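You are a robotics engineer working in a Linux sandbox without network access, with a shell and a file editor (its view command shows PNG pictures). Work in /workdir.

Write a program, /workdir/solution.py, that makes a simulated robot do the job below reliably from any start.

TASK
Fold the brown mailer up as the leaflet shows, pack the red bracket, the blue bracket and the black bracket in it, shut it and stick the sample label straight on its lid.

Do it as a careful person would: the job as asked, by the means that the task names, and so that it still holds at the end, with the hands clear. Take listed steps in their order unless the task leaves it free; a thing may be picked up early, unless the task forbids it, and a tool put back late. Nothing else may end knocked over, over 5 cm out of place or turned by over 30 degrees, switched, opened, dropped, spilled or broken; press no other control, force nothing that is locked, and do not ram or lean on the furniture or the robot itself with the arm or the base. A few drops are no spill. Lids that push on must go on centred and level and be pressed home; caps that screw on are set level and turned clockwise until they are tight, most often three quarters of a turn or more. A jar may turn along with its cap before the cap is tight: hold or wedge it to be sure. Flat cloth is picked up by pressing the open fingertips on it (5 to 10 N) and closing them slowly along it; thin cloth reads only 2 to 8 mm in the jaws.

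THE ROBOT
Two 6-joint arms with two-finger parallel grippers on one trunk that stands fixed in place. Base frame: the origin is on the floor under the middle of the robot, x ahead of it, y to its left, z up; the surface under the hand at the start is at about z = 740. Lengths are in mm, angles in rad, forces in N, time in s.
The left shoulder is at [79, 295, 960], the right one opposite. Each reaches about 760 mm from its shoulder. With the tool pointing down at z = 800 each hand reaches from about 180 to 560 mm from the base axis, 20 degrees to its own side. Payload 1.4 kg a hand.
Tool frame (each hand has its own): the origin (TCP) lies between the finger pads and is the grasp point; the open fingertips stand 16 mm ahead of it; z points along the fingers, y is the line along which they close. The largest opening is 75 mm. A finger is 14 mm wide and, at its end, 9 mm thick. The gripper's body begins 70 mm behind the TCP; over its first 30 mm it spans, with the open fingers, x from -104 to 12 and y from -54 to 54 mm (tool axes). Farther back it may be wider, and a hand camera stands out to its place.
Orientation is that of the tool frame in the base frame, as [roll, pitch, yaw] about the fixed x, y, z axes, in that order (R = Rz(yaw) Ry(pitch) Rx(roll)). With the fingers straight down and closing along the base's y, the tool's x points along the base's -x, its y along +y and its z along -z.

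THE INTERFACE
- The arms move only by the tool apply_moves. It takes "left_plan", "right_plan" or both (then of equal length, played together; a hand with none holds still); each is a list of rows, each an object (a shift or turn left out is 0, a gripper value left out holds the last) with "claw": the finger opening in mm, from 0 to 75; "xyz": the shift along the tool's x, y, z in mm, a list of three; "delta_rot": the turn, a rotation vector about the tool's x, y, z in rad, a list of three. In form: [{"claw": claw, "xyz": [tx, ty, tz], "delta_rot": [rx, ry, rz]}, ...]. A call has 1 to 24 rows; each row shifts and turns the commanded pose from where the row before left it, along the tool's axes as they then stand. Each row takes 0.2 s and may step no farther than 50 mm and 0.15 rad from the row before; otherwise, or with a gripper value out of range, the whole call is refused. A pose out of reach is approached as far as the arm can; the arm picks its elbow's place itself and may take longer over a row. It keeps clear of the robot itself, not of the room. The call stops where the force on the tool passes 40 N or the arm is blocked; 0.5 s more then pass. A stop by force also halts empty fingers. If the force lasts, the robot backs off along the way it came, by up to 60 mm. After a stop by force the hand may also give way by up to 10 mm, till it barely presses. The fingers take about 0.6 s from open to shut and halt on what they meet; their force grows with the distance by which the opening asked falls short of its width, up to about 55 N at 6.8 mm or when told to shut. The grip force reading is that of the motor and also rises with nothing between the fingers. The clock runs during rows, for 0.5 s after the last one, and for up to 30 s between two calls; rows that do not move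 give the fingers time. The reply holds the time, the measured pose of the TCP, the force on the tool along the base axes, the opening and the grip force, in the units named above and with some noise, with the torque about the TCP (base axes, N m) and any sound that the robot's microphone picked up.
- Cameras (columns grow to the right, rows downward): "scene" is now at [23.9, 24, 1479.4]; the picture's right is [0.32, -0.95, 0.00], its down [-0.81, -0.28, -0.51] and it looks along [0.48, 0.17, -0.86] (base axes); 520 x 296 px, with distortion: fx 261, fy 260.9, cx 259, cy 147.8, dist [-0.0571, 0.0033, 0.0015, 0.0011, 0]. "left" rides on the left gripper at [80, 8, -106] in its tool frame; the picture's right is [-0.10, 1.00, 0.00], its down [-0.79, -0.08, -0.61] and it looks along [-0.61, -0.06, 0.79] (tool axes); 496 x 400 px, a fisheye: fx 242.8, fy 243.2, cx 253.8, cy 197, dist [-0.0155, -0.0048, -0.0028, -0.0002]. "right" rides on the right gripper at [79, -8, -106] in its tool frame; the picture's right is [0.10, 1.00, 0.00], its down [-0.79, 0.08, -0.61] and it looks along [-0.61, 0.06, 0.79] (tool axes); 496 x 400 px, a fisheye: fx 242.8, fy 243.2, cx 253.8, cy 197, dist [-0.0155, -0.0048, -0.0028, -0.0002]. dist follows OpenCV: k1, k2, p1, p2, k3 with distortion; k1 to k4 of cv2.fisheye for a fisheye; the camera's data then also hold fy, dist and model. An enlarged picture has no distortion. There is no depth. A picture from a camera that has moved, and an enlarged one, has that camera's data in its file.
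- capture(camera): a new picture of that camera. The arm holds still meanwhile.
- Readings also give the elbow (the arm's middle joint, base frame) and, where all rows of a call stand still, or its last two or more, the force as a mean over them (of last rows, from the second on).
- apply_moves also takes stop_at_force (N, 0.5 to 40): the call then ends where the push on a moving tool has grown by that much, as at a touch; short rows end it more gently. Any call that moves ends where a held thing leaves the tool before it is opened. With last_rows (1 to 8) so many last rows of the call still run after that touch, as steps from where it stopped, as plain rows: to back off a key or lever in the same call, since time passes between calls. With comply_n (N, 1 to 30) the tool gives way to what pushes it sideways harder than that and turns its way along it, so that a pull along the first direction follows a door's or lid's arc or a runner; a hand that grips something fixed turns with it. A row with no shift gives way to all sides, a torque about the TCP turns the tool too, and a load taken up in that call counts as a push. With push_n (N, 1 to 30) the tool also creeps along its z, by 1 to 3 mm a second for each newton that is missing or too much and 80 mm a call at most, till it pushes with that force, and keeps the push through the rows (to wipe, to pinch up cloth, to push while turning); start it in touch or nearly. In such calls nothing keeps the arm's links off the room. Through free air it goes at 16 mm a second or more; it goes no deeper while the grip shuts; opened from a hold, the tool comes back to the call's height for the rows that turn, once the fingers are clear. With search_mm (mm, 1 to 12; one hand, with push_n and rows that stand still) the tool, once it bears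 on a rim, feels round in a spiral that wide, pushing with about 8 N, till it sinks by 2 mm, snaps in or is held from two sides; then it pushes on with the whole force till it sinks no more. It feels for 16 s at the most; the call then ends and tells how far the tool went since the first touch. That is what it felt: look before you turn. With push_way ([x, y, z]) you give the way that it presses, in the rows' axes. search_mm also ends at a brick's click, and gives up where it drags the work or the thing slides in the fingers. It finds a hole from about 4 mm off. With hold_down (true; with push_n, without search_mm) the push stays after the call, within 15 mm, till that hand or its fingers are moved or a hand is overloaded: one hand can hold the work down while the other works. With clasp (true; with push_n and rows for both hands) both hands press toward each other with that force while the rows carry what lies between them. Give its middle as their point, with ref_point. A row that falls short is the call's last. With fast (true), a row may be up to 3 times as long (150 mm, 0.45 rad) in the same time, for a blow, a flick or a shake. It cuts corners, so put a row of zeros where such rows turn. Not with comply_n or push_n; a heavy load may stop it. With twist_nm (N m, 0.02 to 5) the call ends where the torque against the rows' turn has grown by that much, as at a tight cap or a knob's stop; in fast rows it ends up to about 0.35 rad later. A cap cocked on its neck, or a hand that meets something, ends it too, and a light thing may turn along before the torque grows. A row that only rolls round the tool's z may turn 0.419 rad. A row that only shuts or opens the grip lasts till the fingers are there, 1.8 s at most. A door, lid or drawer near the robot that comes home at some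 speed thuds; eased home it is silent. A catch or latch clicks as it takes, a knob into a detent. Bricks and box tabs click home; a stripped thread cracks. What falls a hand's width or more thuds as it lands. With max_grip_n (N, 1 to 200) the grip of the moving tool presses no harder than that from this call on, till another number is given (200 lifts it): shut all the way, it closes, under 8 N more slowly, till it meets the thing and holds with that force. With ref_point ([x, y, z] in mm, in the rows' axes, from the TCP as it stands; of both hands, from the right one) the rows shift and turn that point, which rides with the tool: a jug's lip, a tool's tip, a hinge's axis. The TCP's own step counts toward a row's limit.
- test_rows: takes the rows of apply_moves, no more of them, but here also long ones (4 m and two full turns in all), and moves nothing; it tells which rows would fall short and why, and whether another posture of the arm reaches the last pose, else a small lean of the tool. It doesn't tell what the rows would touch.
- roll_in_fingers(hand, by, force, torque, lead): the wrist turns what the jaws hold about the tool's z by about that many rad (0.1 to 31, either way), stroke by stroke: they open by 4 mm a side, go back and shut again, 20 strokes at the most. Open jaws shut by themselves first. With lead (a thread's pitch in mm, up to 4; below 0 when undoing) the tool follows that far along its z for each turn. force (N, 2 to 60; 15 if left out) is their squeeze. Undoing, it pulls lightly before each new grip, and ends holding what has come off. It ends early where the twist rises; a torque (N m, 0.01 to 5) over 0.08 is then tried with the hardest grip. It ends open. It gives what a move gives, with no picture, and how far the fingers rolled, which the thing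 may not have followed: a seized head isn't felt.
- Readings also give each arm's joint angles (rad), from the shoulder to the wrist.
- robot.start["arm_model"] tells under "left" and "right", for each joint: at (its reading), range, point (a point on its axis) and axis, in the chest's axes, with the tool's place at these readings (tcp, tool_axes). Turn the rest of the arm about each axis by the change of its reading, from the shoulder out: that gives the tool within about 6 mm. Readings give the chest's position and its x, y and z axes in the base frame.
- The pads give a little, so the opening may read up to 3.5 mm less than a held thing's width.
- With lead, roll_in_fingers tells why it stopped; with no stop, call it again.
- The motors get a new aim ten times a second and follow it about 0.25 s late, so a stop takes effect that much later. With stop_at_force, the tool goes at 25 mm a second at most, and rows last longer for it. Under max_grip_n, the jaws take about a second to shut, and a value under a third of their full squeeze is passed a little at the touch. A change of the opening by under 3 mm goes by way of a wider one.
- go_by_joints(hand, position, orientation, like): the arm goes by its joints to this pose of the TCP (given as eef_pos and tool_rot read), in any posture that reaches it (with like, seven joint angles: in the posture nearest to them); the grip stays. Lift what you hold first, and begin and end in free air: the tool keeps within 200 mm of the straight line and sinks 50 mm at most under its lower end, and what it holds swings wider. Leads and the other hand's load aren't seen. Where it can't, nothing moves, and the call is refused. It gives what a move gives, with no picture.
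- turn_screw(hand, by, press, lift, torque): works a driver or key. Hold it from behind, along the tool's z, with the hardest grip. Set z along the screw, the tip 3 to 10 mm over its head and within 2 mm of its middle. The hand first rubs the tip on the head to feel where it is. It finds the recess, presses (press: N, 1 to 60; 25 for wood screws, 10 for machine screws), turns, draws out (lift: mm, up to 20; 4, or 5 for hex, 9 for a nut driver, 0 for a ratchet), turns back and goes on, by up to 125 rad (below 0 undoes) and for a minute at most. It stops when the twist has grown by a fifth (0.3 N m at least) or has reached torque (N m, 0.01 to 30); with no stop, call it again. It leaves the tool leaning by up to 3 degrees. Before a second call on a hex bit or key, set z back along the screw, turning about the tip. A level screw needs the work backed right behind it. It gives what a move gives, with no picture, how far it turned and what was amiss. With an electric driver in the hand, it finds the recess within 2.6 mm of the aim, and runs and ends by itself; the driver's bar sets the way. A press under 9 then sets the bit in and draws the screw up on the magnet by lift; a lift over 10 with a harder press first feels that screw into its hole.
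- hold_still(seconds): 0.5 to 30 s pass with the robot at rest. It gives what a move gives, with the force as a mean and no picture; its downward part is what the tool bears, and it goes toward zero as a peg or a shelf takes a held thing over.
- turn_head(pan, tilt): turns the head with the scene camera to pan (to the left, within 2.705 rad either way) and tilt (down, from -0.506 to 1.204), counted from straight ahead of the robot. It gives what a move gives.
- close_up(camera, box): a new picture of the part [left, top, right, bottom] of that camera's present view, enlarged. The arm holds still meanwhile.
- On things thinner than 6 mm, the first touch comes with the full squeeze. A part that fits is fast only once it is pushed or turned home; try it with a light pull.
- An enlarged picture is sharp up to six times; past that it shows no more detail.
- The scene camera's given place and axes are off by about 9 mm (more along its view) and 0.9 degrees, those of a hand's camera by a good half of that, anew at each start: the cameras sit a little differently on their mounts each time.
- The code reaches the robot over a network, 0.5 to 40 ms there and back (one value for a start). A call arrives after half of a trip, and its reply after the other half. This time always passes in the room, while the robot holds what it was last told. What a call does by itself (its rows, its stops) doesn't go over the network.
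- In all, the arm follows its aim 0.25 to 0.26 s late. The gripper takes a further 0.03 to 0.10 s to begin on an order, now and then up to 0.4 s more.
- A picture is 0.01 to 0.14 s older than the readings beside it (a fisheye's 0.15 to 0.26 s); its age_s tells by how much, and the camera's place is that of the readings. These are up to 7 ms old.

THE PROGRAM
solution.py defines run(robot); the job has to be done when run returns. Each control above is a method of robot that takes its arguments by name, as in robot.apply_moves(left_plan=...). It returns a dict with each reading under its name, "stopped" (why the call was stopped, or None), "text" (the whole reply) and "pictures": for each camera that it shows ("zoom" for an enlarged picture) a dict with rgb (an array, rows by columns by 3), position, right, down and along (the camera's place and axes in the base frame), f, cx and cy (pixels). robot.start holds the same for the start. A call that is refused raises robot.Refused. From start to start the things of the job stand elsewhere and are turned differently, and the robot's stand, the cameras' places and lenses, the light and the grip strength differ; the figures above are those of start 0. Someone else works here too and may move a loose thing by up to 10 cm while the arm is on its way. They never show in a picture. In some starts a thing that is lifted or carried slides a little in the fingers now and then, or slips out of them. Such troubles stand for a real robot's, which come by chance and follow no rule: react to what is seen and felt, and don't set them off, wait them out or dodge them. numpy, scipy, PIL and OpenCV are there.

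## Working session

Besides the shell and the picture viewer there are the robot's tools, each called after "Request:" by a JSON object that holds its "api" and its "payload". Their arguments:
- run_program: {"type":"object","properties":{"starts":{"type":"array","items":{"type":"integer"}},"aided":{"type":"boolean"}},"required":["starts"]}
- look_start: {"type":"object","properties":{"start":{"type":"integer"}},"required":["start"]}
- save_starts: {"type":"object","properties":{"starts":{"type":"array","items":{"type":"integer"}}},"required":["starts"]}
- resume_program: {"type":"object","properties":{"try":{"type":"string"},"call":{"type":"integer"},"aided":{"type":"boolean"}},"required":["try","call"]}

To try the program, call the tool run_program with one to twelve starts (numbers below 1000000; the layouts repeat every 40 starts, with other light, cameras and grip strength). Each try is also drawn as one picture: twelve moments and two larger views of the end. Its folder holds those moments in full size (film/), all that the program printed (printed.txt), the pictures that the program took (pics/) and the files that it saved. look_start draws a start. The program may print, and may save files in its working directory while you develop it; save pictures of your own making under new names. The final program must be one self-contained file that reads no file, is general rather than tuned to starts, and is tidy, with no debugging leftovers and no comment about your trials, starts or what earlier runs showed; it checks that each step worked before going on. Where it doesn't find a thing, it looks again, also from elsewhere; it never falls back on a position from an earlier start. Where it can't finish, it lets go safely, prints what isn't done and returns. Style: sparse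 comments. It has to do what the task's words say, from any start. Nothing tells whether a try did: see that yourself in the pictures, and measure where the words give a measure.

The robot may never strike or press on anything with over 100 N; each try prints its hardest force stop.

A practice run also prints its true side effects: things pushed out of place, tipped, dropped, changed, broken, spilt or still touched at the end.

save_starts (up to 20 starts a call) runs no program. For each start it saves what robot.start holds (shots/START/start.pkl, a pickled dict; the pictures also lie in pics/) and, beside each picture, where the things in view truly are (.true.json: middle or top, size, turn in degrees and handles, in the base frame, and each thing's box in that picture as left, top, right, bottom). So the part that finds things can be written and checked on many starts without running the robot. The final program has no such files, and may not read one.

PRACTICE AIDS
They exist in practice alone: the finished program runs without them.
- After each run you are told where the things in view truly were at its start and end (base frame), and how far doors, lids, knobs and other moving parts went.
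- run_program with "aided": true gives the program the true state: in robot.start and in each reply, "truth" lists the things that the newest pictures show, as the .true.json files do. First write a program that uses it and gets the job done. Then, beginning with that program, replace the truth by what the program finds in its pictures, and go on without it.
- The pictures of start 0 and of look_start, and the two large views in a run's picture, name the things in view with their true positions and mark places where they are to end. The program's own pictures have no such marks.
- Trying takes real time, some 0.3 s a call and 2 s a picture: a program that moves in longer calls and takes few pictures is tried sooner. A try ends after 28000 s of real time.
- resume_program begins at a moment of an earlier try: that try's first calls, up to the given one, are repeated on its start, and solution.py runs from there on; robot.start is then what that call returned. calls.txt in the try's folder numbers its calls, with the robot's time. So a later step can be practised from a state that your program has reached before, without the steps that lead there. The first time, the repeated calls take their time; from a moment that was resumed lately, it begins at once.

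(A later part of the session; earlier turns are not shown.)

```bash
cd /workdir && ls src exp runs | head -120
```

```text
exp:
dev.py
e10.py
e11.py
e12.py
e13.py
e14.py
e15.py
e16.py
e17.py
e2.py
e3.py
e4.py
e5.py
e6.py
e7.py
e8.py
e9.py
guard.py
off.py

runs:
003_start6
004_start6
005_start6
006_start6
007_start10
007_start38
007_start6
008_start6
009_start6
010_start6
011_start6
012_start6
013_start6
014_start6
015_start6
016_start6
017_start6
018_start6
019_start6
020_start6
021_start6
022_start6
023_start6
024_start6
025_start6
026_start6
027_start6
028_start6
029_start6
030_start6
031_start6
032_start6
033_start6
034_start6
035_start6

src:
a_base.py
b_rig.py
c_box.py
d_see.py
e_cal.py
```

```bash
cd /workdir && cat src/a_base.py src/b_rig.py src/c_box.py
```

```text
import cv2
import numpy as np
from scipy.ndimage import map_coordinates
from scipy.optimize import least_squares
from scipy.spatial.transform import Rotation

TABLE = 740.0
HANDS = ("left", "right")
X, Y, Z = np.eye(3)
rad = np.radians


class Failed(Exception):
    pass


def vec(*a):
    return np.array(a, float)


def unit(v):
    v = np.asarray(v, float)
    return v / np.linalg.norm(v, axis=-1, keepdims=True)


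def rot(v):
    x, y, z = v
    a = (x * x + y * y + z * z) ** 0.5
    if a < 1e-12:
        return np.eye(3)
    k = np.array([[0, -z, y], [z, 0, -x], [-y, x, 0]]) / a
    return np.eye(3) + np.sin(a) * k + (1 - np.cos(a)) * k @ k


def rotvec(r):
    return Rotation.from_matrix(r).as_rotvec()


def frame(r=np.eye(3), p=(0, 0, 0)):
    t = np.eye(4)
    t[:3, :3], t[:3, 3] = r, p
    return t


def inv(t):
    return frame(t[:3, :3].T, -t[:3, :3].T @ t[:3, 3])


def at(t, p):
    return np.asarray(p, float) @ t[:3, :3].T + t[:3, 3]


def nudge(x):
    return frame(rot(x[3:6]), x[:3])


def hinge(point, axis, angle):
    r = rot(np.asarray(axis, float) * angle)
    return frame(r, point - r @ point)


def flat(x, y, yaw, z=TABLE):
    return frame(rot(Z * yaw), (x, y, z))


def yaw_of(t):
    return np.arctan2(t[1, 0], t[0, 0])


def wrap(a, period=2 * np.pi):
    return (a + period / 2) % period - period / 2


def blend(a, b, s):
    turn = rot(s * rotvec(b[:3, :3] @ a[:3, :3].T))
    return frame(turn @ a[:3, :3], (1 - s) * a[:3, 3] + s * b[:3, 3])


def gap(a, b):
    return np.linalg.norm(a[:3, 3] - b[:3, 3]), np.linalg.norm(rotvec(a[:3, :3].T @ b[:3, :3]))


def shifted(t, d):
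    return frame(t[:3, :3], t[:3, 3] + d)


def read_pose(reply, hand):
    r = Rotation.from_euler("xyz", reply[hand + "_tool_rot"]).as_matrix()
    return frame(r, reply[hand + "_eef_pos"])


# ---------------------------------------------------------------- arms

JOINTS = [0, 1, 3, 4, 5, 6]
MASSES = vec(0, 1.4, 1.0, 0.45, 0.4, 0.7)
GIVE = vec(0, 0.00075, 0.0003, 0.0055, 0.007, 0)  # rad per N m


class Arm:
    """Kinematics. `error` holds the joints' offsets from their readings, then the shoulder's misplacement."""

    def __init__(self, hand, start):
        model = start["arm_model"][hand]
        chest = np.array(start["chest position"], float)
        self.hand = hand
        self.side = 1 if hand == "left" else -1
        self.points = np.array(model["point"])[JOINTS] + chest
        self.axes = unit(np.array(model["axis"])[JOINTS])
        self.zero = np.array(model["at"])[JOINTS]
        self.limits = np.array(model["range"])[JOINTS]
        axes = Rotation.from_matrix(np.array(model["tool_axes"]).T).as_matrix()
        self.tool = frame(axes, model["tcp"] + chest)
        self.error = np.zeros(11)
        self.command = read_pose(start, hand)
        self.claw = 75.0
        self.note(start)

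    def note(self, reply):
        self.q = np.array(reply[self.hand + "_joint angles"])[JOINTS]
        self.read = read_pose(reply, self.hand)
        self.force = np.array(reply[self.hand + "_wrist_force"])
        self.width = reply[self.hand + "_width"]

    def links(self, q):
        t, out = np.eye(4), []
        for p, a, d in zip(self.points, self.axes, q - self.zero):
            t = t @ hinge(p, a, d)
            out.append(t)
        return out

    def fk(self, q):
        return self.links(q)[-1] @ self.tool

    def ik(self, goal, q=None):
        q = (self.q if q is None else q).copy()
        for _ in range(40):
            links = self.links(q)
            t = links[-1] @ self.tool
            err = np.r_[goal[:3, 3] - t[:3, 3], 200 * rotvec(goal[:3, :3] @ t[:3, :3].T)]
            if np.abs(err).max() < 0.02:
                return q
            axes = np.array([l[:3, :3] @ a for l, a in zip(links, self.axes)])
            arms = t[:3, 3] - np.array([at(l, p) for l, p in zip(links, self.points)])
            jac = np.c_[np.cross(axes, arms), 200 * axes].T
            step = np.linalg.solve(jac.T @ jac + 4 * np.eye(6), jac.T @ err)
            q += step * min(1, 0.5 / np.abs(step).max())
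        return None

    def margin(self, q):
        return -1.0 if q is None else min((q - self.limits[:, 0]).min(), (self.limits[:, 1] - q).min())

    def sag(self, q):
        links = self.links(q)
        p = np.array([at(l, p) for l, p in zip(links, self.points)])
        axes = np.array([l[:3, :3] @ a for l, a in zip(links, self.axes)])
        centres = np.array([p[0], (p[1] + p[2]) / 2, (p[2] + p[3]) / 2, p[4], p[5],
                            at(links[-1] @ self.tool, (-40, 0, -90))])
        moments = np.cumsum((MASSES[:, None] * centres)[::-1], 0)[::-1] - np.cumsum(MASSES[::-1])[::-1, None] * p
        return GIVE * 9.81e-3 * (moments[:, 0] * axes[:, 1] - moments[:, 1] * axes[:, 0])

    def shoulder(self, error):
        return frame(p=error[6:9]) @ hinge(self.points[0], (error[9], error[10], 0), 1)

    def truly(self, q, error=None, sag=None):
        error = self.error if error is None else error
        return self.shoulder(error) @ self.fk(q + error[:6] + (self.sag(q) if sag is None else sag))

    def solve(self, goal):
        """Joint readings that put the tool truly at goal."""
        q = self.ik(inv(self.shoulder(self.error)) @ goal, self.zero)
        return None if q is None else wrap(q - self.error[:6] - self.sag(q))

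    def reaches(self, goal, margin=0.04):
        return self.margin(self.solve(goal)) > margin

    def order(self, goal):
        q = self.solve(goal)
        if self.margin(q) < 0:
            raise Failed("a pose is out of the %s arm's reach" % self.hand)
        return self.fk(q)

    @property
    def pose(self):
        return self.truly(self.q)

    @property
    def aim(self):
        return self.truly(self.ik(self.command))


# ---------------------------------------------------------------- cameras

def camera_pose(pic):
    axes = np.column_stack([pic["right"], pic["down"], pic["along"]])
    return frame(Rotation.from_matrix(axes).as_matrix(), pic["position"])


def pixels(pic, q):
    x, y, z = q[..., 0], q[..., 1], q[..., 2]
    if pic.get("model") == "fisheye":
        r = np.hypot(x, y) + 1e-9
        th = np.arctan2(r, z)
        s = th * np.polyval(np.r_[pic["dist"][::-1], 1], th * th) / r
        u, v = x * s, y * s
    else:
        u, v = x / np.maximum(z, 1), y / np.maximum(z, 1)
        if pic.get("model") == "radial":
            k1, k2, p1, p2, k3 = pic["dist"]
            r2 = np.minimum(u * u + v * v, 3)
            s = 1 + r2 * (k1 + r2 * (k2 + r2 * k3))
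            u, v = (u * s + 2 * p1 * u * v + p2 * (r2 + 2 * u * u),
                    v * s + p1 * (r2 + 2 * v * v) + 2 * p2 * u * v)
    return np.stack([pic["cx"] + pic["f"] * u, pic["cy"] + pic.get("fy", pic["f"]) * v], -1)


def project(pic, cam, points):
    return pixels(pic, at(inv(cam), points))


def sample(image, uv):
    return map_coordinates(image, [uv[..., 1], uv[..., 0]], order=1, cval=np.nan)


# ---------------------------------------------------------------- the robot

DOWN = np.diag([-1.0, 1.0, -1.0])


class Eye:
    """What a camera's true mount (error[:6]) and lens (error[6:9]) have beyond the given ones."""

    def __init__(self, pic):
        self.pic = {k: v for k, v in pic.items() if k != "rgb"}
        self.tone = bench_tone(pic)
        self.nominal = np.eye(4)
        self.error = np.zeros(9)
        self.tips = [None, None]

    def corrected(self, pic, error=None):
        scale, du, dv = (self.error if error is None else error)[6:9]
        zoom = pic["f"] / self.pic["f"]
        return dict(pic, f=pic["f"] * (1 + scale), fy=pic.get("fy", pic["f"]) * (1 + scale),
                    cx=pic["cx"] + du * zoom, cy=pic["cy"] + dv * zoom)


class Rig:
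    """Moves both hands along true poses and keeps track of what they were told."""

    def __init__(self, robot):
        self.robot = robot
        self.arms = {h: Arm(h, robot.start) for h in HANDS}
        self.last = robot.start
        self.eyes = {name: Eye(pic) for name, pic in robot.start["pictures"].items()}
        for hand, arm in self.arms.items():
            self.eyes[hand].nominal = inv(arm.fk(arm.q)) @ camera_pose(robot.start["pictures"][hand])

    def __getitem__(self, hand):
        return self.arms[hand]

    def call(self, name, **args):
        reply = getattr(self.robot, name)(**args)
        if "left_eef_pos" in reply:
            self.last = reply
            for arm in self.arms.values():
                arm.note(reply)
        return reply

    def play(self, paths, **options):
        """paths: hand -> [(commanded pose, opening)], one row each. Returns why it stopped."""
        count = max(len(p) for p in paths.values())
        for first in range(0, count, 24):
            plans, ends = {}, {}
            for hand, path in paths.items():
                here, rows = self[hand].command, []
                for k in range(first, min(first + 24, count)):
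                    pose, claw = path[min(k, len(path) - 1)]
                    step = inv(here) @ pose
                    shift, turn = step[:3, 3].round(1), rotvec(step[:3, :3]).round(3)
                    rows.append({"xyz": shift.tolist(), "delta_rot": turn.tolist(),
                                 "claw": float(np.clip(claw, 0, 75))})
                    here = here @ frame(rot(turn), shift)
                plans[hand + "_plan"], ends[hand] = rows, (here, claw)
            reply = self.call("apply_moves", **plans, **options)
            for hand, (pose, claw) in ends.items():
                self[hand].command = self[hand].read if reply["stopped"] else pose
                self[hand].claw = claw
            if reply["stopped"]:
                return reply["stopped"]
        return None

    def move(self, step=25.0, turn=0.12, rest=0, options=None, **ways):
        """ways: hand -> true pose, (pose, opening), or a list of these; both hands go leg by leg."""
        ways = {h: w if isinstance(w, list) else [w] for h, w in ways.items()}
        paths = {h: [] for h in ways}
        here = {h: (self[h].aim, self[h].claw) for h in ways}
        for k in range(max(map(len, ways.values()))):
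            goals = {}
            for hand, way in ways.items():
                leg = way[min(k, len(way) - 1)]
                goals[hand] = leg if isinstance(leg, tuple) else (leg, here[hand][1])
            spans = [gap(here[h][0], goals[h][0]) for h in ways]
            count = int(np.ceil(max(max(d / step, a / turn, 1) for d, a in spans)))
            for hand in ways:
                (a, ca), (b, cb) = here[hand], goals[hand]
                paths[hand] += [(self[hand].order(blend(a, b, s)), ca + s * (cb - ca))
                                for s in np.arange(1, count + 1) / count]
            here = goals
        for path in paths.values():
            path += [path[-1]] * rest
        return self.play(paths, **(options or {}))

    def jump(self, hand, pose):
        arm = self[hand]
        q = arm.solve(pose)
        order = arm.order(pose)
        self.call("go_by_joints", hand=hand, position=order[:3, 3].tolist(),
                  orientation=Rotation.from_matrix(order[:3, :3]).as_euler("xyz").tolist(),
                  like=np.insert(q, 2, 0).tolist())
        arm.command = order

    def grip(self, rest=0, options=None, **claws):
        return self.play({h: [(self[h].command, c)] * (1 + rest) for h, c in claws.items()}, **(options or {}))

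    def look(self, camera, box=None):
        if box is None:
            pic = self.call("capture", camera=camera)["pictures"][camera]
        else:
            pic = self.call("close_up", camera=camera, box=[int(b) for b in box])["pictures"]["zoom"]
        eye = self.eyes[camera]
        base = camera_pose(pic) if camera == "scene" else self[camera].pose @ eye.nominal
        view = View(eye.corrected(pic), base @ nudge(eye.error), eye.tone)
        view.raw = pic
        return view


TIP = vec(1, 0, 16)


def heading(angle):
    return vec(np.cos(angle), np.sin(angle), 0)


def attitude(camera, toward=0, tilt=0):
    """Fingers down with the camera standing out to one bearing, then pointed toward another (degrees)."""
    return rot(np.cross(-Z, heading(rad(toward))) * rad(tilt)) @ rot(Z * rad(camera - 180)) @ DOWN


def tip_at(r, point, tip=TIP):
    return frame(r, point - r @ tip)


# ---------------------------------------------------------------- the mailer

CARD = 3.0
MID = CARD / 2
WALL_X, WALL_Y, EAR_X, WING_X = 93.4, 56.6, 90.2, 82.6
TOP_X, INNER_X, END_X = 151.4, 158.2, 213.8
LID_Y, TUCK_Y, END_Y = 114.5, 224.6, 277.0
SIDES = {"left": -1, "right": 1}


def both(half):
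    return np.array(half + [(-x, y) for x, y in half[::-1] if x], float)


class Panel:
    """One stiff piece of the blank. Its frame sits on its crease, with x pointing across it and z inward."""

    def __init__(self, parent, origin, bearing, outline):
        self.parent = parent
        self.seat = flat(*origin, rad(bearing), MID)
        outline = np.array(outline, float)
        area = np.sum(outline[:, 0] * np.roll(outline[:, 1], -1) - outline[:, 1] * np.roll(outline[:, 0], -1))
        outline = outline if area > 0 else outline[::-1]
        self.outline = at(inv(self.seat), np.c_[outline, np.full(len(outline), MID)])
        self.length = self.outline[:, 0].max()


def cut_panels():
    notch = [(0, -103.3), (5.5, -104.8), (9.5, -108.8), (11, -114.3)]
    ear = vec((90.2, 60), (138, 60), (142, 64), (142, 96.8), (117.5, 110.8), (90.2, 112.5))
    wing = vec((82.6, 117.7), (92.3, 119.2), (102.6, 125.6), (114.7, 138.7), (130.8, 164.3), (130.8, 201.2),
               (82.6, 217.6))
    tuck = [(77.1, TUCK_Y), (77.1, 253), (76.1, 260.7), (72.2, 268.4), (64.7, 274.5), (54.5, END_Y)]
    inner = [(53.9, INNER_X), (50.8, END_X), (41, END_X), (39.5, 216.5), (20, 216.5), (18.5, END_X)]
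    panels = {
        "base": Panel(None, (0, 0), 0, both([(WALL_X, -WALL_Y), (WALL_X, WALL_Y)])),
        "front": Panel("base", (0, -WALL_Y), -90, both(notch + [(EAR_X, -114.3), (EAR_X, -WALL_Y)])),
        "back": Panel("base", (0, WALL_Y), 90, both([(EAR_X, WALL_Y), (EAR_X, LID_Y)])),
        "lid": Panel("back", (0, LID_Y), 90, both([(WING_X, LID_Y), (WING_X, TUCK_Y)])),
        "tuck": Panel("lid", (0, TUCK_Y), 90, both(tuck))}
    for side, s in SIDES.items():
        bearing = 90 - 90 * s
        for name, parent, x, half in (("outer", "base", WALL_X, [(58.2, WALL_X), (58.2, TOP_X)]),
                                      ("top", side + " outer", TOP_X, [(53.9, TOP_X), (53.9, INNER_X)]),
                                      ("inner", side + " top", INNER_X, inner)):
            panels[side + " " + name] = Panel(parent, (s * x, 0), bearing, both(half)[:, ::-1] * (s, 1))
        panels[side + " front ear"] = Panel("front", (s * EAR_X, -80), bearing, ear * (s, -1))
        panels[side + " back ear"] = Panel("back", (s * EAR_X, 80), bearing, ear * (s, 1))
        panels[side + " wing"] = Panel("lid", (s * WING_X, 182), bearing, wing * (s, 1))
    return panels


PANELS = cut_panels()


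def folded(degrees):
    return frame(rot(-Y * rad(degrees)))


class Box:
    """Where the mailer's base lies and how far each crease is folded, in degrees."""

    def __init__(self, pose, angles=None):
        self.pose = pose
        self.angles = dict(dict.fromkeys(list(PANELS)[1:], 0.0), **(angles or {}))

    def crease(self, name):
        """The panel's frame as it would be with its crease flat."""
        panel = PANELS[name]
        if panel.parent is None:
            return self.pose @ panel.seat
        return self.frame(panel.parent) @ inv(PANELS[panel.parent].seat) @ panel.seat

    def frame(self, name):
        return self.crease(name) @ folded(self.angles.get(name, 0))

    def bent(self, angles):
        return Box(self.pose, dict(self.angles, **angles))

    def moved(self, pose):
        return Box(pose, self.angles)
```

```bash
cd /workdir && cat src/d_see.py src/e_cal.py exp/dev.py exp/off.py build.py
```

```text
OUTLINE = both([
    (0, -103.3), (5.5, -104.8), (9.5, -108.8), (11, -114.3), (90.2, -114.3), (90.2, -112.5), (117.5, -110.8),
    (142, -96.8), (142, -64), (138, -60), (142, -58.2), (151.4, -58.2), (151.4, -53.9), (213.8, -50.8),
    (213.8, -41), (216, -39.5), (216, -20), (213.8, -18.5), (213.8, 18.5), (216, 20), (216, 39.5), (213.8, 41),
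    (213.8, 50.8), (151.4, 53.9), (151.4, 58.2), (142, 58.2), (138, 60), (142, 64), (142, 96.8), (117.5, 110.8),
    (90.2, 112.5), (90.2, 114.5), (92.3, 119.2), (102.6, 125.6), (114.7, 138.7), (130.8, 164.3), (130.8, 201.2),
    (82.6, 217.6), (82.6, 224.6), (77.1, 224.6), (77.1, 253), (76.1, 260.7), (72.2, 268.4), (64.7, 274.5),
    (54.5, 277)])


def edge_points(poly, step=5.0, shortest=7.0):
    """Points along a counter-clockwise outline, and the outward normals there."""
    points, normals = [], []
    for a, b in zip(poly, np.roll(poly, -1, 0)):
        length = np.linalg.norm(b - a)
        if length >= shortest:
            t = (b - a) / length
            count = max(1, int(length / step))
            for s in 2 + (length - 4) * (np.arange(count) + 0.5) / count:
                points.append([*(a + t * s), 0])
                normals.append([t[1], -t[0], 0])
    return np.array(points), np.array(normals)


# ---------------------------------------------------------------- seeing

class View:
    """A picture, its camera's believed pose, and how like card or bench each pixel is."""

    def __init__(self, pic, cam, tone):
        self.pic, self.cam = pic, cam
        f = np.log(pic["rgb"].astype(np.float32) + 4)
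        self.red = f[..., 0] - f[..., 1] - tone[0]
        self.blue = f[..., 2] - f[..., 1] - tone[1]
        self.light = pic["rgb"].mean(-1, dtype=np.float32) / tone[2]
        self.card = (self.red - 1.5 * self.blue) / 0.5
        self.green = 1 - (self.red + 0.583 * self.blue) / 0.292

    def px(self, points):
        return project(self.pic, self.cam, points)


def bench_tone(pic):
    rgb = cv2.blur(pic["rgb"].astype(np.float32), (3, 3))
    f = np.log(rgb + 4)
    u, v = f[..., 0] - f[..., 1], f[..., 2] - f[..., 1]
    ok = (rgb[..., 1] > 70) & (u < -0.08) & (u > -0.6) & (v < 0) & (v > -0.45) & (u + v < -0.24)
    return np.median(u[ok]), np.median(v[ok]), np.median(rgb[ok].mean(-1))


def plan_grid(z, cell, xs=(100, 900), ys=(-600, 700)):
    gx, gy = np.meshgrid(np.arange(*xs, cell), np.arange(*ys, cell), indexing="ij")
    return np.stack([gx, gy, np.full(gx.shape, z)], -1)


def find_blank(view):
    """Rough pose of the flat blank in a scene view, and how well it fits (0 to 1)."""
    cell, half = 4.0, 62
    grid = plan_grid(TABLE + CARD, cell)
    uv = view.px(grid)
    light = np.nan_to_num(sample(view.light, uv))
    card = np.nan_to_num(sample(view.card, uv))
    is_card = (card > 0.55) & (card < 1.7) & (light > 0.55)
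    is_bench = (np.nan_to_num(sample(view.green, uv)) > 0.55) & (light > 0.5)
    vote = is_card.astype(np.float32) - is_bench
    middle, best = vec(0, 70), (-np.inf,)
    for yaw in rad(np.arange(0, 360, 3)):
        poly = (OUTLINE - middle) @ rot(Z * yaw)[:2, :2].T / cell + half
        inside = cv2.fillPoly(np.zeros((2 * half + 1,) * 2, np.uint8), [np.rint(poly[:, ::-1]).astype(np.int32)], 1)
        ring = cv2.dilate(inside, np.ones((9, 9), np.uint8)) - inside
        kernel = inside.astype(np.float32) - ring
        score = cv2.filter2D(vote, -1, kernel, borderType=cv2.BORDER_CONSTANT) / np.abs(kernel).sum()
        k = np.unravel_index(score.argmax(), score.shape)
        if score[k] > best[0]:
            best = score[k], grid[k], yaw
    score, p, yaw = best
    return flat(p[0], p[1], yaw) @ frame(p=(0, -middle[1], 0)), score


def card_edges(view, uv, normal, reach):
    """How far along each normal the card gives way to the bench, or nan."""
    s = np.arange(-reach - 3, reach + 3.1, 0.5)
    line = uv[:, None] + s[:, None] * normal[:, None]
    red, card = sample(view.red, line), sample(view.card, line)
    green, light = sample(view.green, line), sample(view.light, line)
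    inner, outer = slice(0, -13), slice(13, None)
    middle = (red[:, inner] + red[:, outer]) / 2
    here, ahead = red[:, 6:-7], red[:, 7:-6]
    ok = ((here > middle) & (ahead <= middle) & (card[:, inner] > 0.6) & (green[:, outer] > 0.6)
          & (light[:, inner] > 0.45) & (light[:, outer] > 0.45))
    where = np.where(ok, s[6:-7] + 0.5 * (here - middle) / np.maximum(here - ahead, 1e-6), np.inf)
    found = where[np.arange(len(uv)), np.abs(where).argmin(1)]
    return np.where(np.isfinite(found), found, np.nan)


def image_normals(view, cam, points, tangents, outward):
    uv = project(view.pic, cam, points)
    t = unit(project(view.pic, cam, points + tangents) - uv + 1e-9)
    n = np.c_[t[:, 1], -t[:, 0]]
    return uv, n * np.sign(((project(view.pic, cam, points + outward) - uv) * n).sum(1))[:, None]


def sight_blank(view, blank, reaches=(24, 14, 7, 4, 3)):
    """Matches the flat blank's outline: its points, their outward normals, their pixels and the normals there."""
    points, outward = edge_points(OUTLINE)
    start = inv(blank) @ view.cam
    facing = ((start[:3, 3] - points) * outward).sum(1) > 0
    points[:, 2] = np.where(facing, MID, CARD)
    x = np.zeros(6)
    for reach in reaches:
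        uv, n = image_normals(view, start @ nudge(x), points, np.cross(Z, outward), outward)
        d = card_edges(view, uv, n, reach)
        ok = np.isfinite(d)
        if ok.sum() < 60:
            return None
        seen = uv[ok] + n[ok] * d[ok, None]

        def misfit(x):
            off = ((project(view.pic, start @ nudge(x), points[ok]) - seen) * n[ok]).sum(1)
            return np.r_[off, x[:3] / 40, x[3:] / 0.2]

        fit = least_squares(misfit, x, loss="soft_l1", f_scale=reach / 8, x_scale=[1, 1, 1, .004, .004, .004])
        x = fit.x
    if np.median(np.abs(fit.fun)) > 0.9:
        return None
    return {"points": points[ok], "seen": seen, "normal": n[ok], "cam": start @ nudge(x), "pic": view.pic}


def find_tip(pic, light, guess):
    """The topmost point of the dark finger near a guessed pixel."""
    u0, v0 = int(guess[0]) - 24, int(guess[1]) - 24
    patch = cv2.resize(light[v0:v0 + 64, u0:u0 + 48], None, fx=4, fy=4, interpolation=cv2.INTER_CUBIC)
    level = (np.percentile(patch, 8) + np.median(patch[:64])) / 2
    _, parts = cv2.connectedComponents((patch < level).astype(np.uint8))
    roots = parts[-1][parts[-1] > 0]
    if not len(roots):
        return None
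    v, u = np.nonzero(parts == np.bincount(roots).argmax())
    top = v <= v.min() + 4
    if v.min() == 0 or np.ptp(u[top]) > 28:
        return None
    return vec(u0 + (u[top].mean() + 0.5) / 4 - 0.5, v0 + v.min() / 4 - 0.5)


# ---------------------------------------------------------------- calibration against the flat blank

TIPS = np.array([[6.2, -39.0, 16.0], [6.2, 39.0, 16.0]])
EYE_SPREAD = vec(4, 4, 8, .008, .008, .008, .01, 1, 1)


def survey_poses(arm, eye, blank, count):
    """Well spread postures from which the hand's camera sees the blank."""
    target = at(blank, (0, 50, 0))
    bearing = np.arctan2(*(target - arm.points[0])[1::-1])
    found = []
    for roll in rad(np.arange(-100, 101, 25)):
        for pitch in rad([-10, 10, 30, 50]):
            for lean in rad([-25, 0, 25]):
                for aside in (-0.25, 0.25):
                    r = rot(Z * bearing) @ rot(-Y * pitch) @ rot(X * lean) @ rot(Z * roll) @ DOWN
                    ray = r @ eye.nominal[:3, :3] @ unit([aside, -0.3, 1])
                    if ray[2] > -0.55:
                        continue
                    place = target + ray * 265 / ray[2] - r @ eye.nominal[:3, 3]
                    pose = frame(r, place)
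                    wrist = at(pose, (-44, 0, -150))
                    if not (880 < place[2] < 1000 and -60 < arm.side * wrist[1] + 150 < 540 and place[0] < 560):
                        continue
                    q = arm.solve(pose)
                    if arm.margin(q) > 0.12:
                        found.append((pose, q))
    chosen = []
    while found and len(chosen) < count:
        apart = [min([np.linalg.norm((q - c) * [2, 1.5, 1.5, 1.5, 1.5, 0.7]) for _, c in chosen], default=-abs(q[5]))
                 for _, q in found]
        chosen.append(found.pop(int(np.argmax(apart))))
    return [pose for pose, q in sorted(chosen, key=lambda c: c[1][5])]


def survey(rig, hand, blank, count):
    sights, lights = [], []
    for pose in survey_poses(rig[hand], rig.eyes[hand], blank, count):
        try:
            rig.jump(hand, pose)
        except rig.robot.Refused:
            continue
        rig.call("hold_still", seconds=0.6)
        view = rig.look(hand)
        sight = sight_blank(view, blank)
        if sight:
            sights.append(dict(sight, pic=view.raw, camera=hand, q=rig[hand].q.copy()))
        lights.append(view.light)
    if lights:
        eye = rig.eyes[hand]
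        light = np.percentile(lights, 70, axis=0).astype(np.float32)
        eye.tips = [find_tip(eye.pic, light, project(eye.pic, eye.nominal, tip)) for tip in TIPS]
    return sights


def adjust(rig, placings):
    """Fits joints, cameras and the blank's poses to all sights. placings: [(rough blank pose, sights)]."""
    spread, index = [], {}

    def add(key, values):
        index[key] = slice(len(spread), len(spread) + len(values))
        spread.extend(values)

    terms = []
    for name in rig.eyes:
        add(name, EYE_SPREAD * (1.5 if name == "scene" else 1))
        add((name, "edge"), [0.7])
    for hand in HANDS:
        add((hand, "joints"), [.015, .008, .008, .03, .035, .04, 4, 4, 3, .01, .015])

    def edge_term(k, blank, sight, key):
        name = sight["camera"]
        eye = rig.eyes[name]
        sag = None if name == "scene" else rig[name].sag(sight["q"])

        def term(x):
            if name == "scene":
                base = camera_pose(sight["pic"])
            else:
                base = rig[name].truly(sight["q"] + x[index[key]], x[index[name, "joints"]], sag) @ eye.nominal
            error, (dx, dy, dyaw) = x[index[name]], x[index[k]]
            uv = project(eye.corrected(sight["pic"], error), base @ nudge(error),
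                         at(blank @ flat(dx, dy, dyaw, 0), sight["points"]))
            return (((uv - sight["seen"]) * sight["normal"]).sum(1) + x[index[name, "edge"]]) / 0.6

        return term, [name, (name, "edge"), k] + ([] if name == "scene" else [(name, "joints"), key])

    def tip_term(hand, tip, seen):
        eye = rig.eyes[hand]

        def term(x):
            error = x[index[hand]]
            return (project(eye.corrected(eye.pic, error), eye.nominal @ nudge(error), tip) - seen) / 0.5

        return term, [hand]

    for k, (blank, sights) in enumerate(placings):
        add(k, [50, 50, 0.2])
        for j, sight in enumerate(sights):
            if sight["camera"] != "scene":
                add((k, j), [0.001] * 3 + [0.0015] * 3)
            terms.append(edge_term(k, blank, sight, (k, j)))
    for hand in HANDS:
        terms += [tip_term(hand, tip, seen) for tip, seen in zip(TIPS, rig.eyes[hand].tips) if seen is not None]

    spread = np.array(spread)
    x, basis = np.zeros(len(spread)), np.diag(spread) * 1e-5
    for tolerance in (np.inf, np.inf, 8, 4, 2, 1, 1, 1):
        normal, pull = np.eye(len(x)), x / spread
        for term, keys in terms:
            cols = np.concatenate([np.arange(len(x))[index[key]] for key in keys])
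            r = term(x)
            jac = np.array([term(x + basis[c]) - r for c in cols]) / 1e-5
            weighted = jac / (1 + (r / (tolerance * (1 if len(keys) > 1 else 3))) ** 2)
            normal[np.ix_(cols, cols)] += weighted @ jac.T
            pull[cols] += weighted @ r
        x = x - np.linalg.solve(normal, pull) * spread
    for name, eye in rig.eyes.items():
        eye.error = x[index[name]]
    for hand in HANDS:
        rig[hand].error = x[index[hand, "joints"]]
    misfit = max(np.median(np.abs(term(x))) for term, keys in terms if len(keys) > 1)
    return [blank @ flat(*x[index[k]], 0) for k, (blank, _) in enumerate(placings)], misfit


def zoom_box(rig, points, pad=6):
    """The part of the scene picture that holds these points."""
    eye = rig.eyes["scene"]
    uv = project(eye.corrected(eye.pic), camera_pose(eye.pic) @ nudge(eye.error), points)
    return np.r_[np.maximum(uv.min(0) - pad, 0), np.minimum(uv.max(0) + pad, (519, 295))]


def sight_from_head(rig, blank):
    view = rig.look("scene", zoom_box(rig, at(blank, np.c_[OUTLINE, 0 * OUTLINE[:, 0]]), 12))
    sight = sight_blank(view, blank)
    return [dict(sight, pic=view.raw, camera="scene")] if sight else []


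def park(rig, hand):
    rig.jump(hand, frame(rot(Z * -0.0) @ DOWN, (270, rig[hand].side * 370, 1010)))
import pickle, base64, zlib
np.set_printoptions(suppress=True,linewidth=200,precision=2)
def save_state(rig,name,**extra):
    d={'arms':{h:a.__dict__ for h,a in rig.arms.items()},'eyes':{h:a.__dict__ for h,a in rig.eyes.items()},'extra':extra,'calls':getattr(rig,'ncalls',0)}
    pickle.dump(d,open(name+'.state','wb')); print('STATE',name,'call',d['calls'])
def load_state(robot):
    d=pickle.loads(zlib.decompress(base64.b64decode(STATE)))
    g=Rig.__new__(Rig); g.robot=robot; g.last=robot.start; g.arms={}; g.eyes={}; g.ncalls=d['calls']
    for h,v in d['arms'].items(): g.arms[h]=Arm.__new__(Arm); g.arms[h].__dict__.update(v)
    for h,v in d['eyes'].items(): g.eyes[h]=Eye.__new__(Eye); g.eyes[h].__dict__.update(v)
    return g,d['extra']
_call=Rig.call
def _counted(self,name,**a):
    self.ncalls=getattr(self,'ncalls',0)+1
    r=_call(self,name,**a)
    odd=[l for l in r['text'].split('\n') if not l.startswith(('clock','left_','right_','chest','head pan','taken','stops so far')) and 'joints allow' not in l and 'times; it has' not in l]
    if odd or r['stopped']: print('  [%d]'%self.ncalls,r['stopped'],odd)
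    if 'truth' in r: self.truth=r['truth']
    return r
Rig.call=_counted
def angles(g):
    out={}
    for t in getattr(g,'truth',[]):
        if 'now' in t: out[''.join(w[0] for w in t['name'].split()[2:])]=t['now']
        if t['name']=='brown mailer': out['box']=(t['centre'],t['yaw'],t['tilt'])
    return out
def show(g,tag='',cam='scene',B=None,pts=None):
    if B is not None and cam=='scene':
        p=at(B,np.array([[x,y,z] for x in(-220,220) for y in(-130,230) for z in (0,60)]) if pts is None else pts)
        g.look('scene',zoom_box(g,p))
    else: g.look(cam)
    print(tag,'#%d'%g.ncalls,' '.join('%s=%s'%kv for kv in angles(g).items() if kv[0]=='box' or abs(kv[1])>0.5))
def rel(g,h,B,tip=None):
    return at(inv(B)@g[h].pose,TIP if tip is None else tip), B[:3,:3].T@g[h].force
NAMES={'front wall':'front','back wall':'back','lid':'lid','tuck':'tuck','tuck flap':'tuck','lid tuck':'tuck'}
for _s in SIDES: NAMES.update({_s+' outer wall':_s+' outer',_s+' wall top':_s+' top',_s+' inner wall':_s+' inner',_s+' front ear':_s+' front ear',_s+' back ear':_s+' back ear',_s+' lid wing':_s+' wing'})
def truth_box(g,box,cams=('scene',),off=None):
    """box updated from the truth of fresh pictures"""
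    ang=dict(box.angles); pose=box.pose; tilt=0
    for c in cams:
        g.look(c); piv={}
        for t in g.truth:
            n=t['name'].replace('brown mailer ','')
            if 'now' in t and n in NAMES: ang[NAMES[n]]=t['now']; piv[NAMES[n]]=t
            elif 'now' in t and 'mailer' in t['name']: print('??',n)
            if t['name']=='brown mailer':
                o=getattr(g,'off',vec(2,1,0.4)) if off is None else off
                pose=flat(t['centre'][0]+o[0],t['centre'][1]+o[1],rad(t['yaw']+o[2])); tilt=t['tilt']; z=t['centre'][2]
    b=Box(pose,ang); b.tilt=tilt
    return b
def brief(b):
    sh=lambda n:''.join(w[0] for w in n.split()) if ' ' in n else n
    return '(%.0f %.0f %.0f t%d) '%(*b.pose[:2,3],np.degrees(yaw_of(b.pose)),getattr(b,'tilt',0))+' '.join('%s=%.0f'%(sh(k),v) for k,v in b.angles.items() if abs(v)>1.5)
# offline: exec(open('exp/off.py').read()); g,e=offline('runs/008_start6/cal.state')
import glob,base64,zlib,types
for _p in sorted(glob.glob('/workdir/src/[a-y]_*.py'))+['/workdir/exp/dev.py','/workdir/exp/guard.py']: exec(open(_p).read())
def offline(path):
    global STATE
    STATE=base64.b64encode(zlib.compress(open(path,'rb').read()))
    return load_state(types.SimpleNamespace(start={}))
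import sys,glob,base64,zlib
parts=sorted(glob.glob('src/[a-y]_*.py'))
s=''.join(open(p).read() for p in parts)
for extra in sys.argv[1:]:
    if extra.endswith('.state'): s+='\nSTATE=%r\n'%base64.b64encode(zlib.compress(open(extra,'rb').read())).decode()
    else: s+='\n\n'+open(extra).read()
open('solution.py','w').write(s)
compile(s,'solution.py','exec')
```

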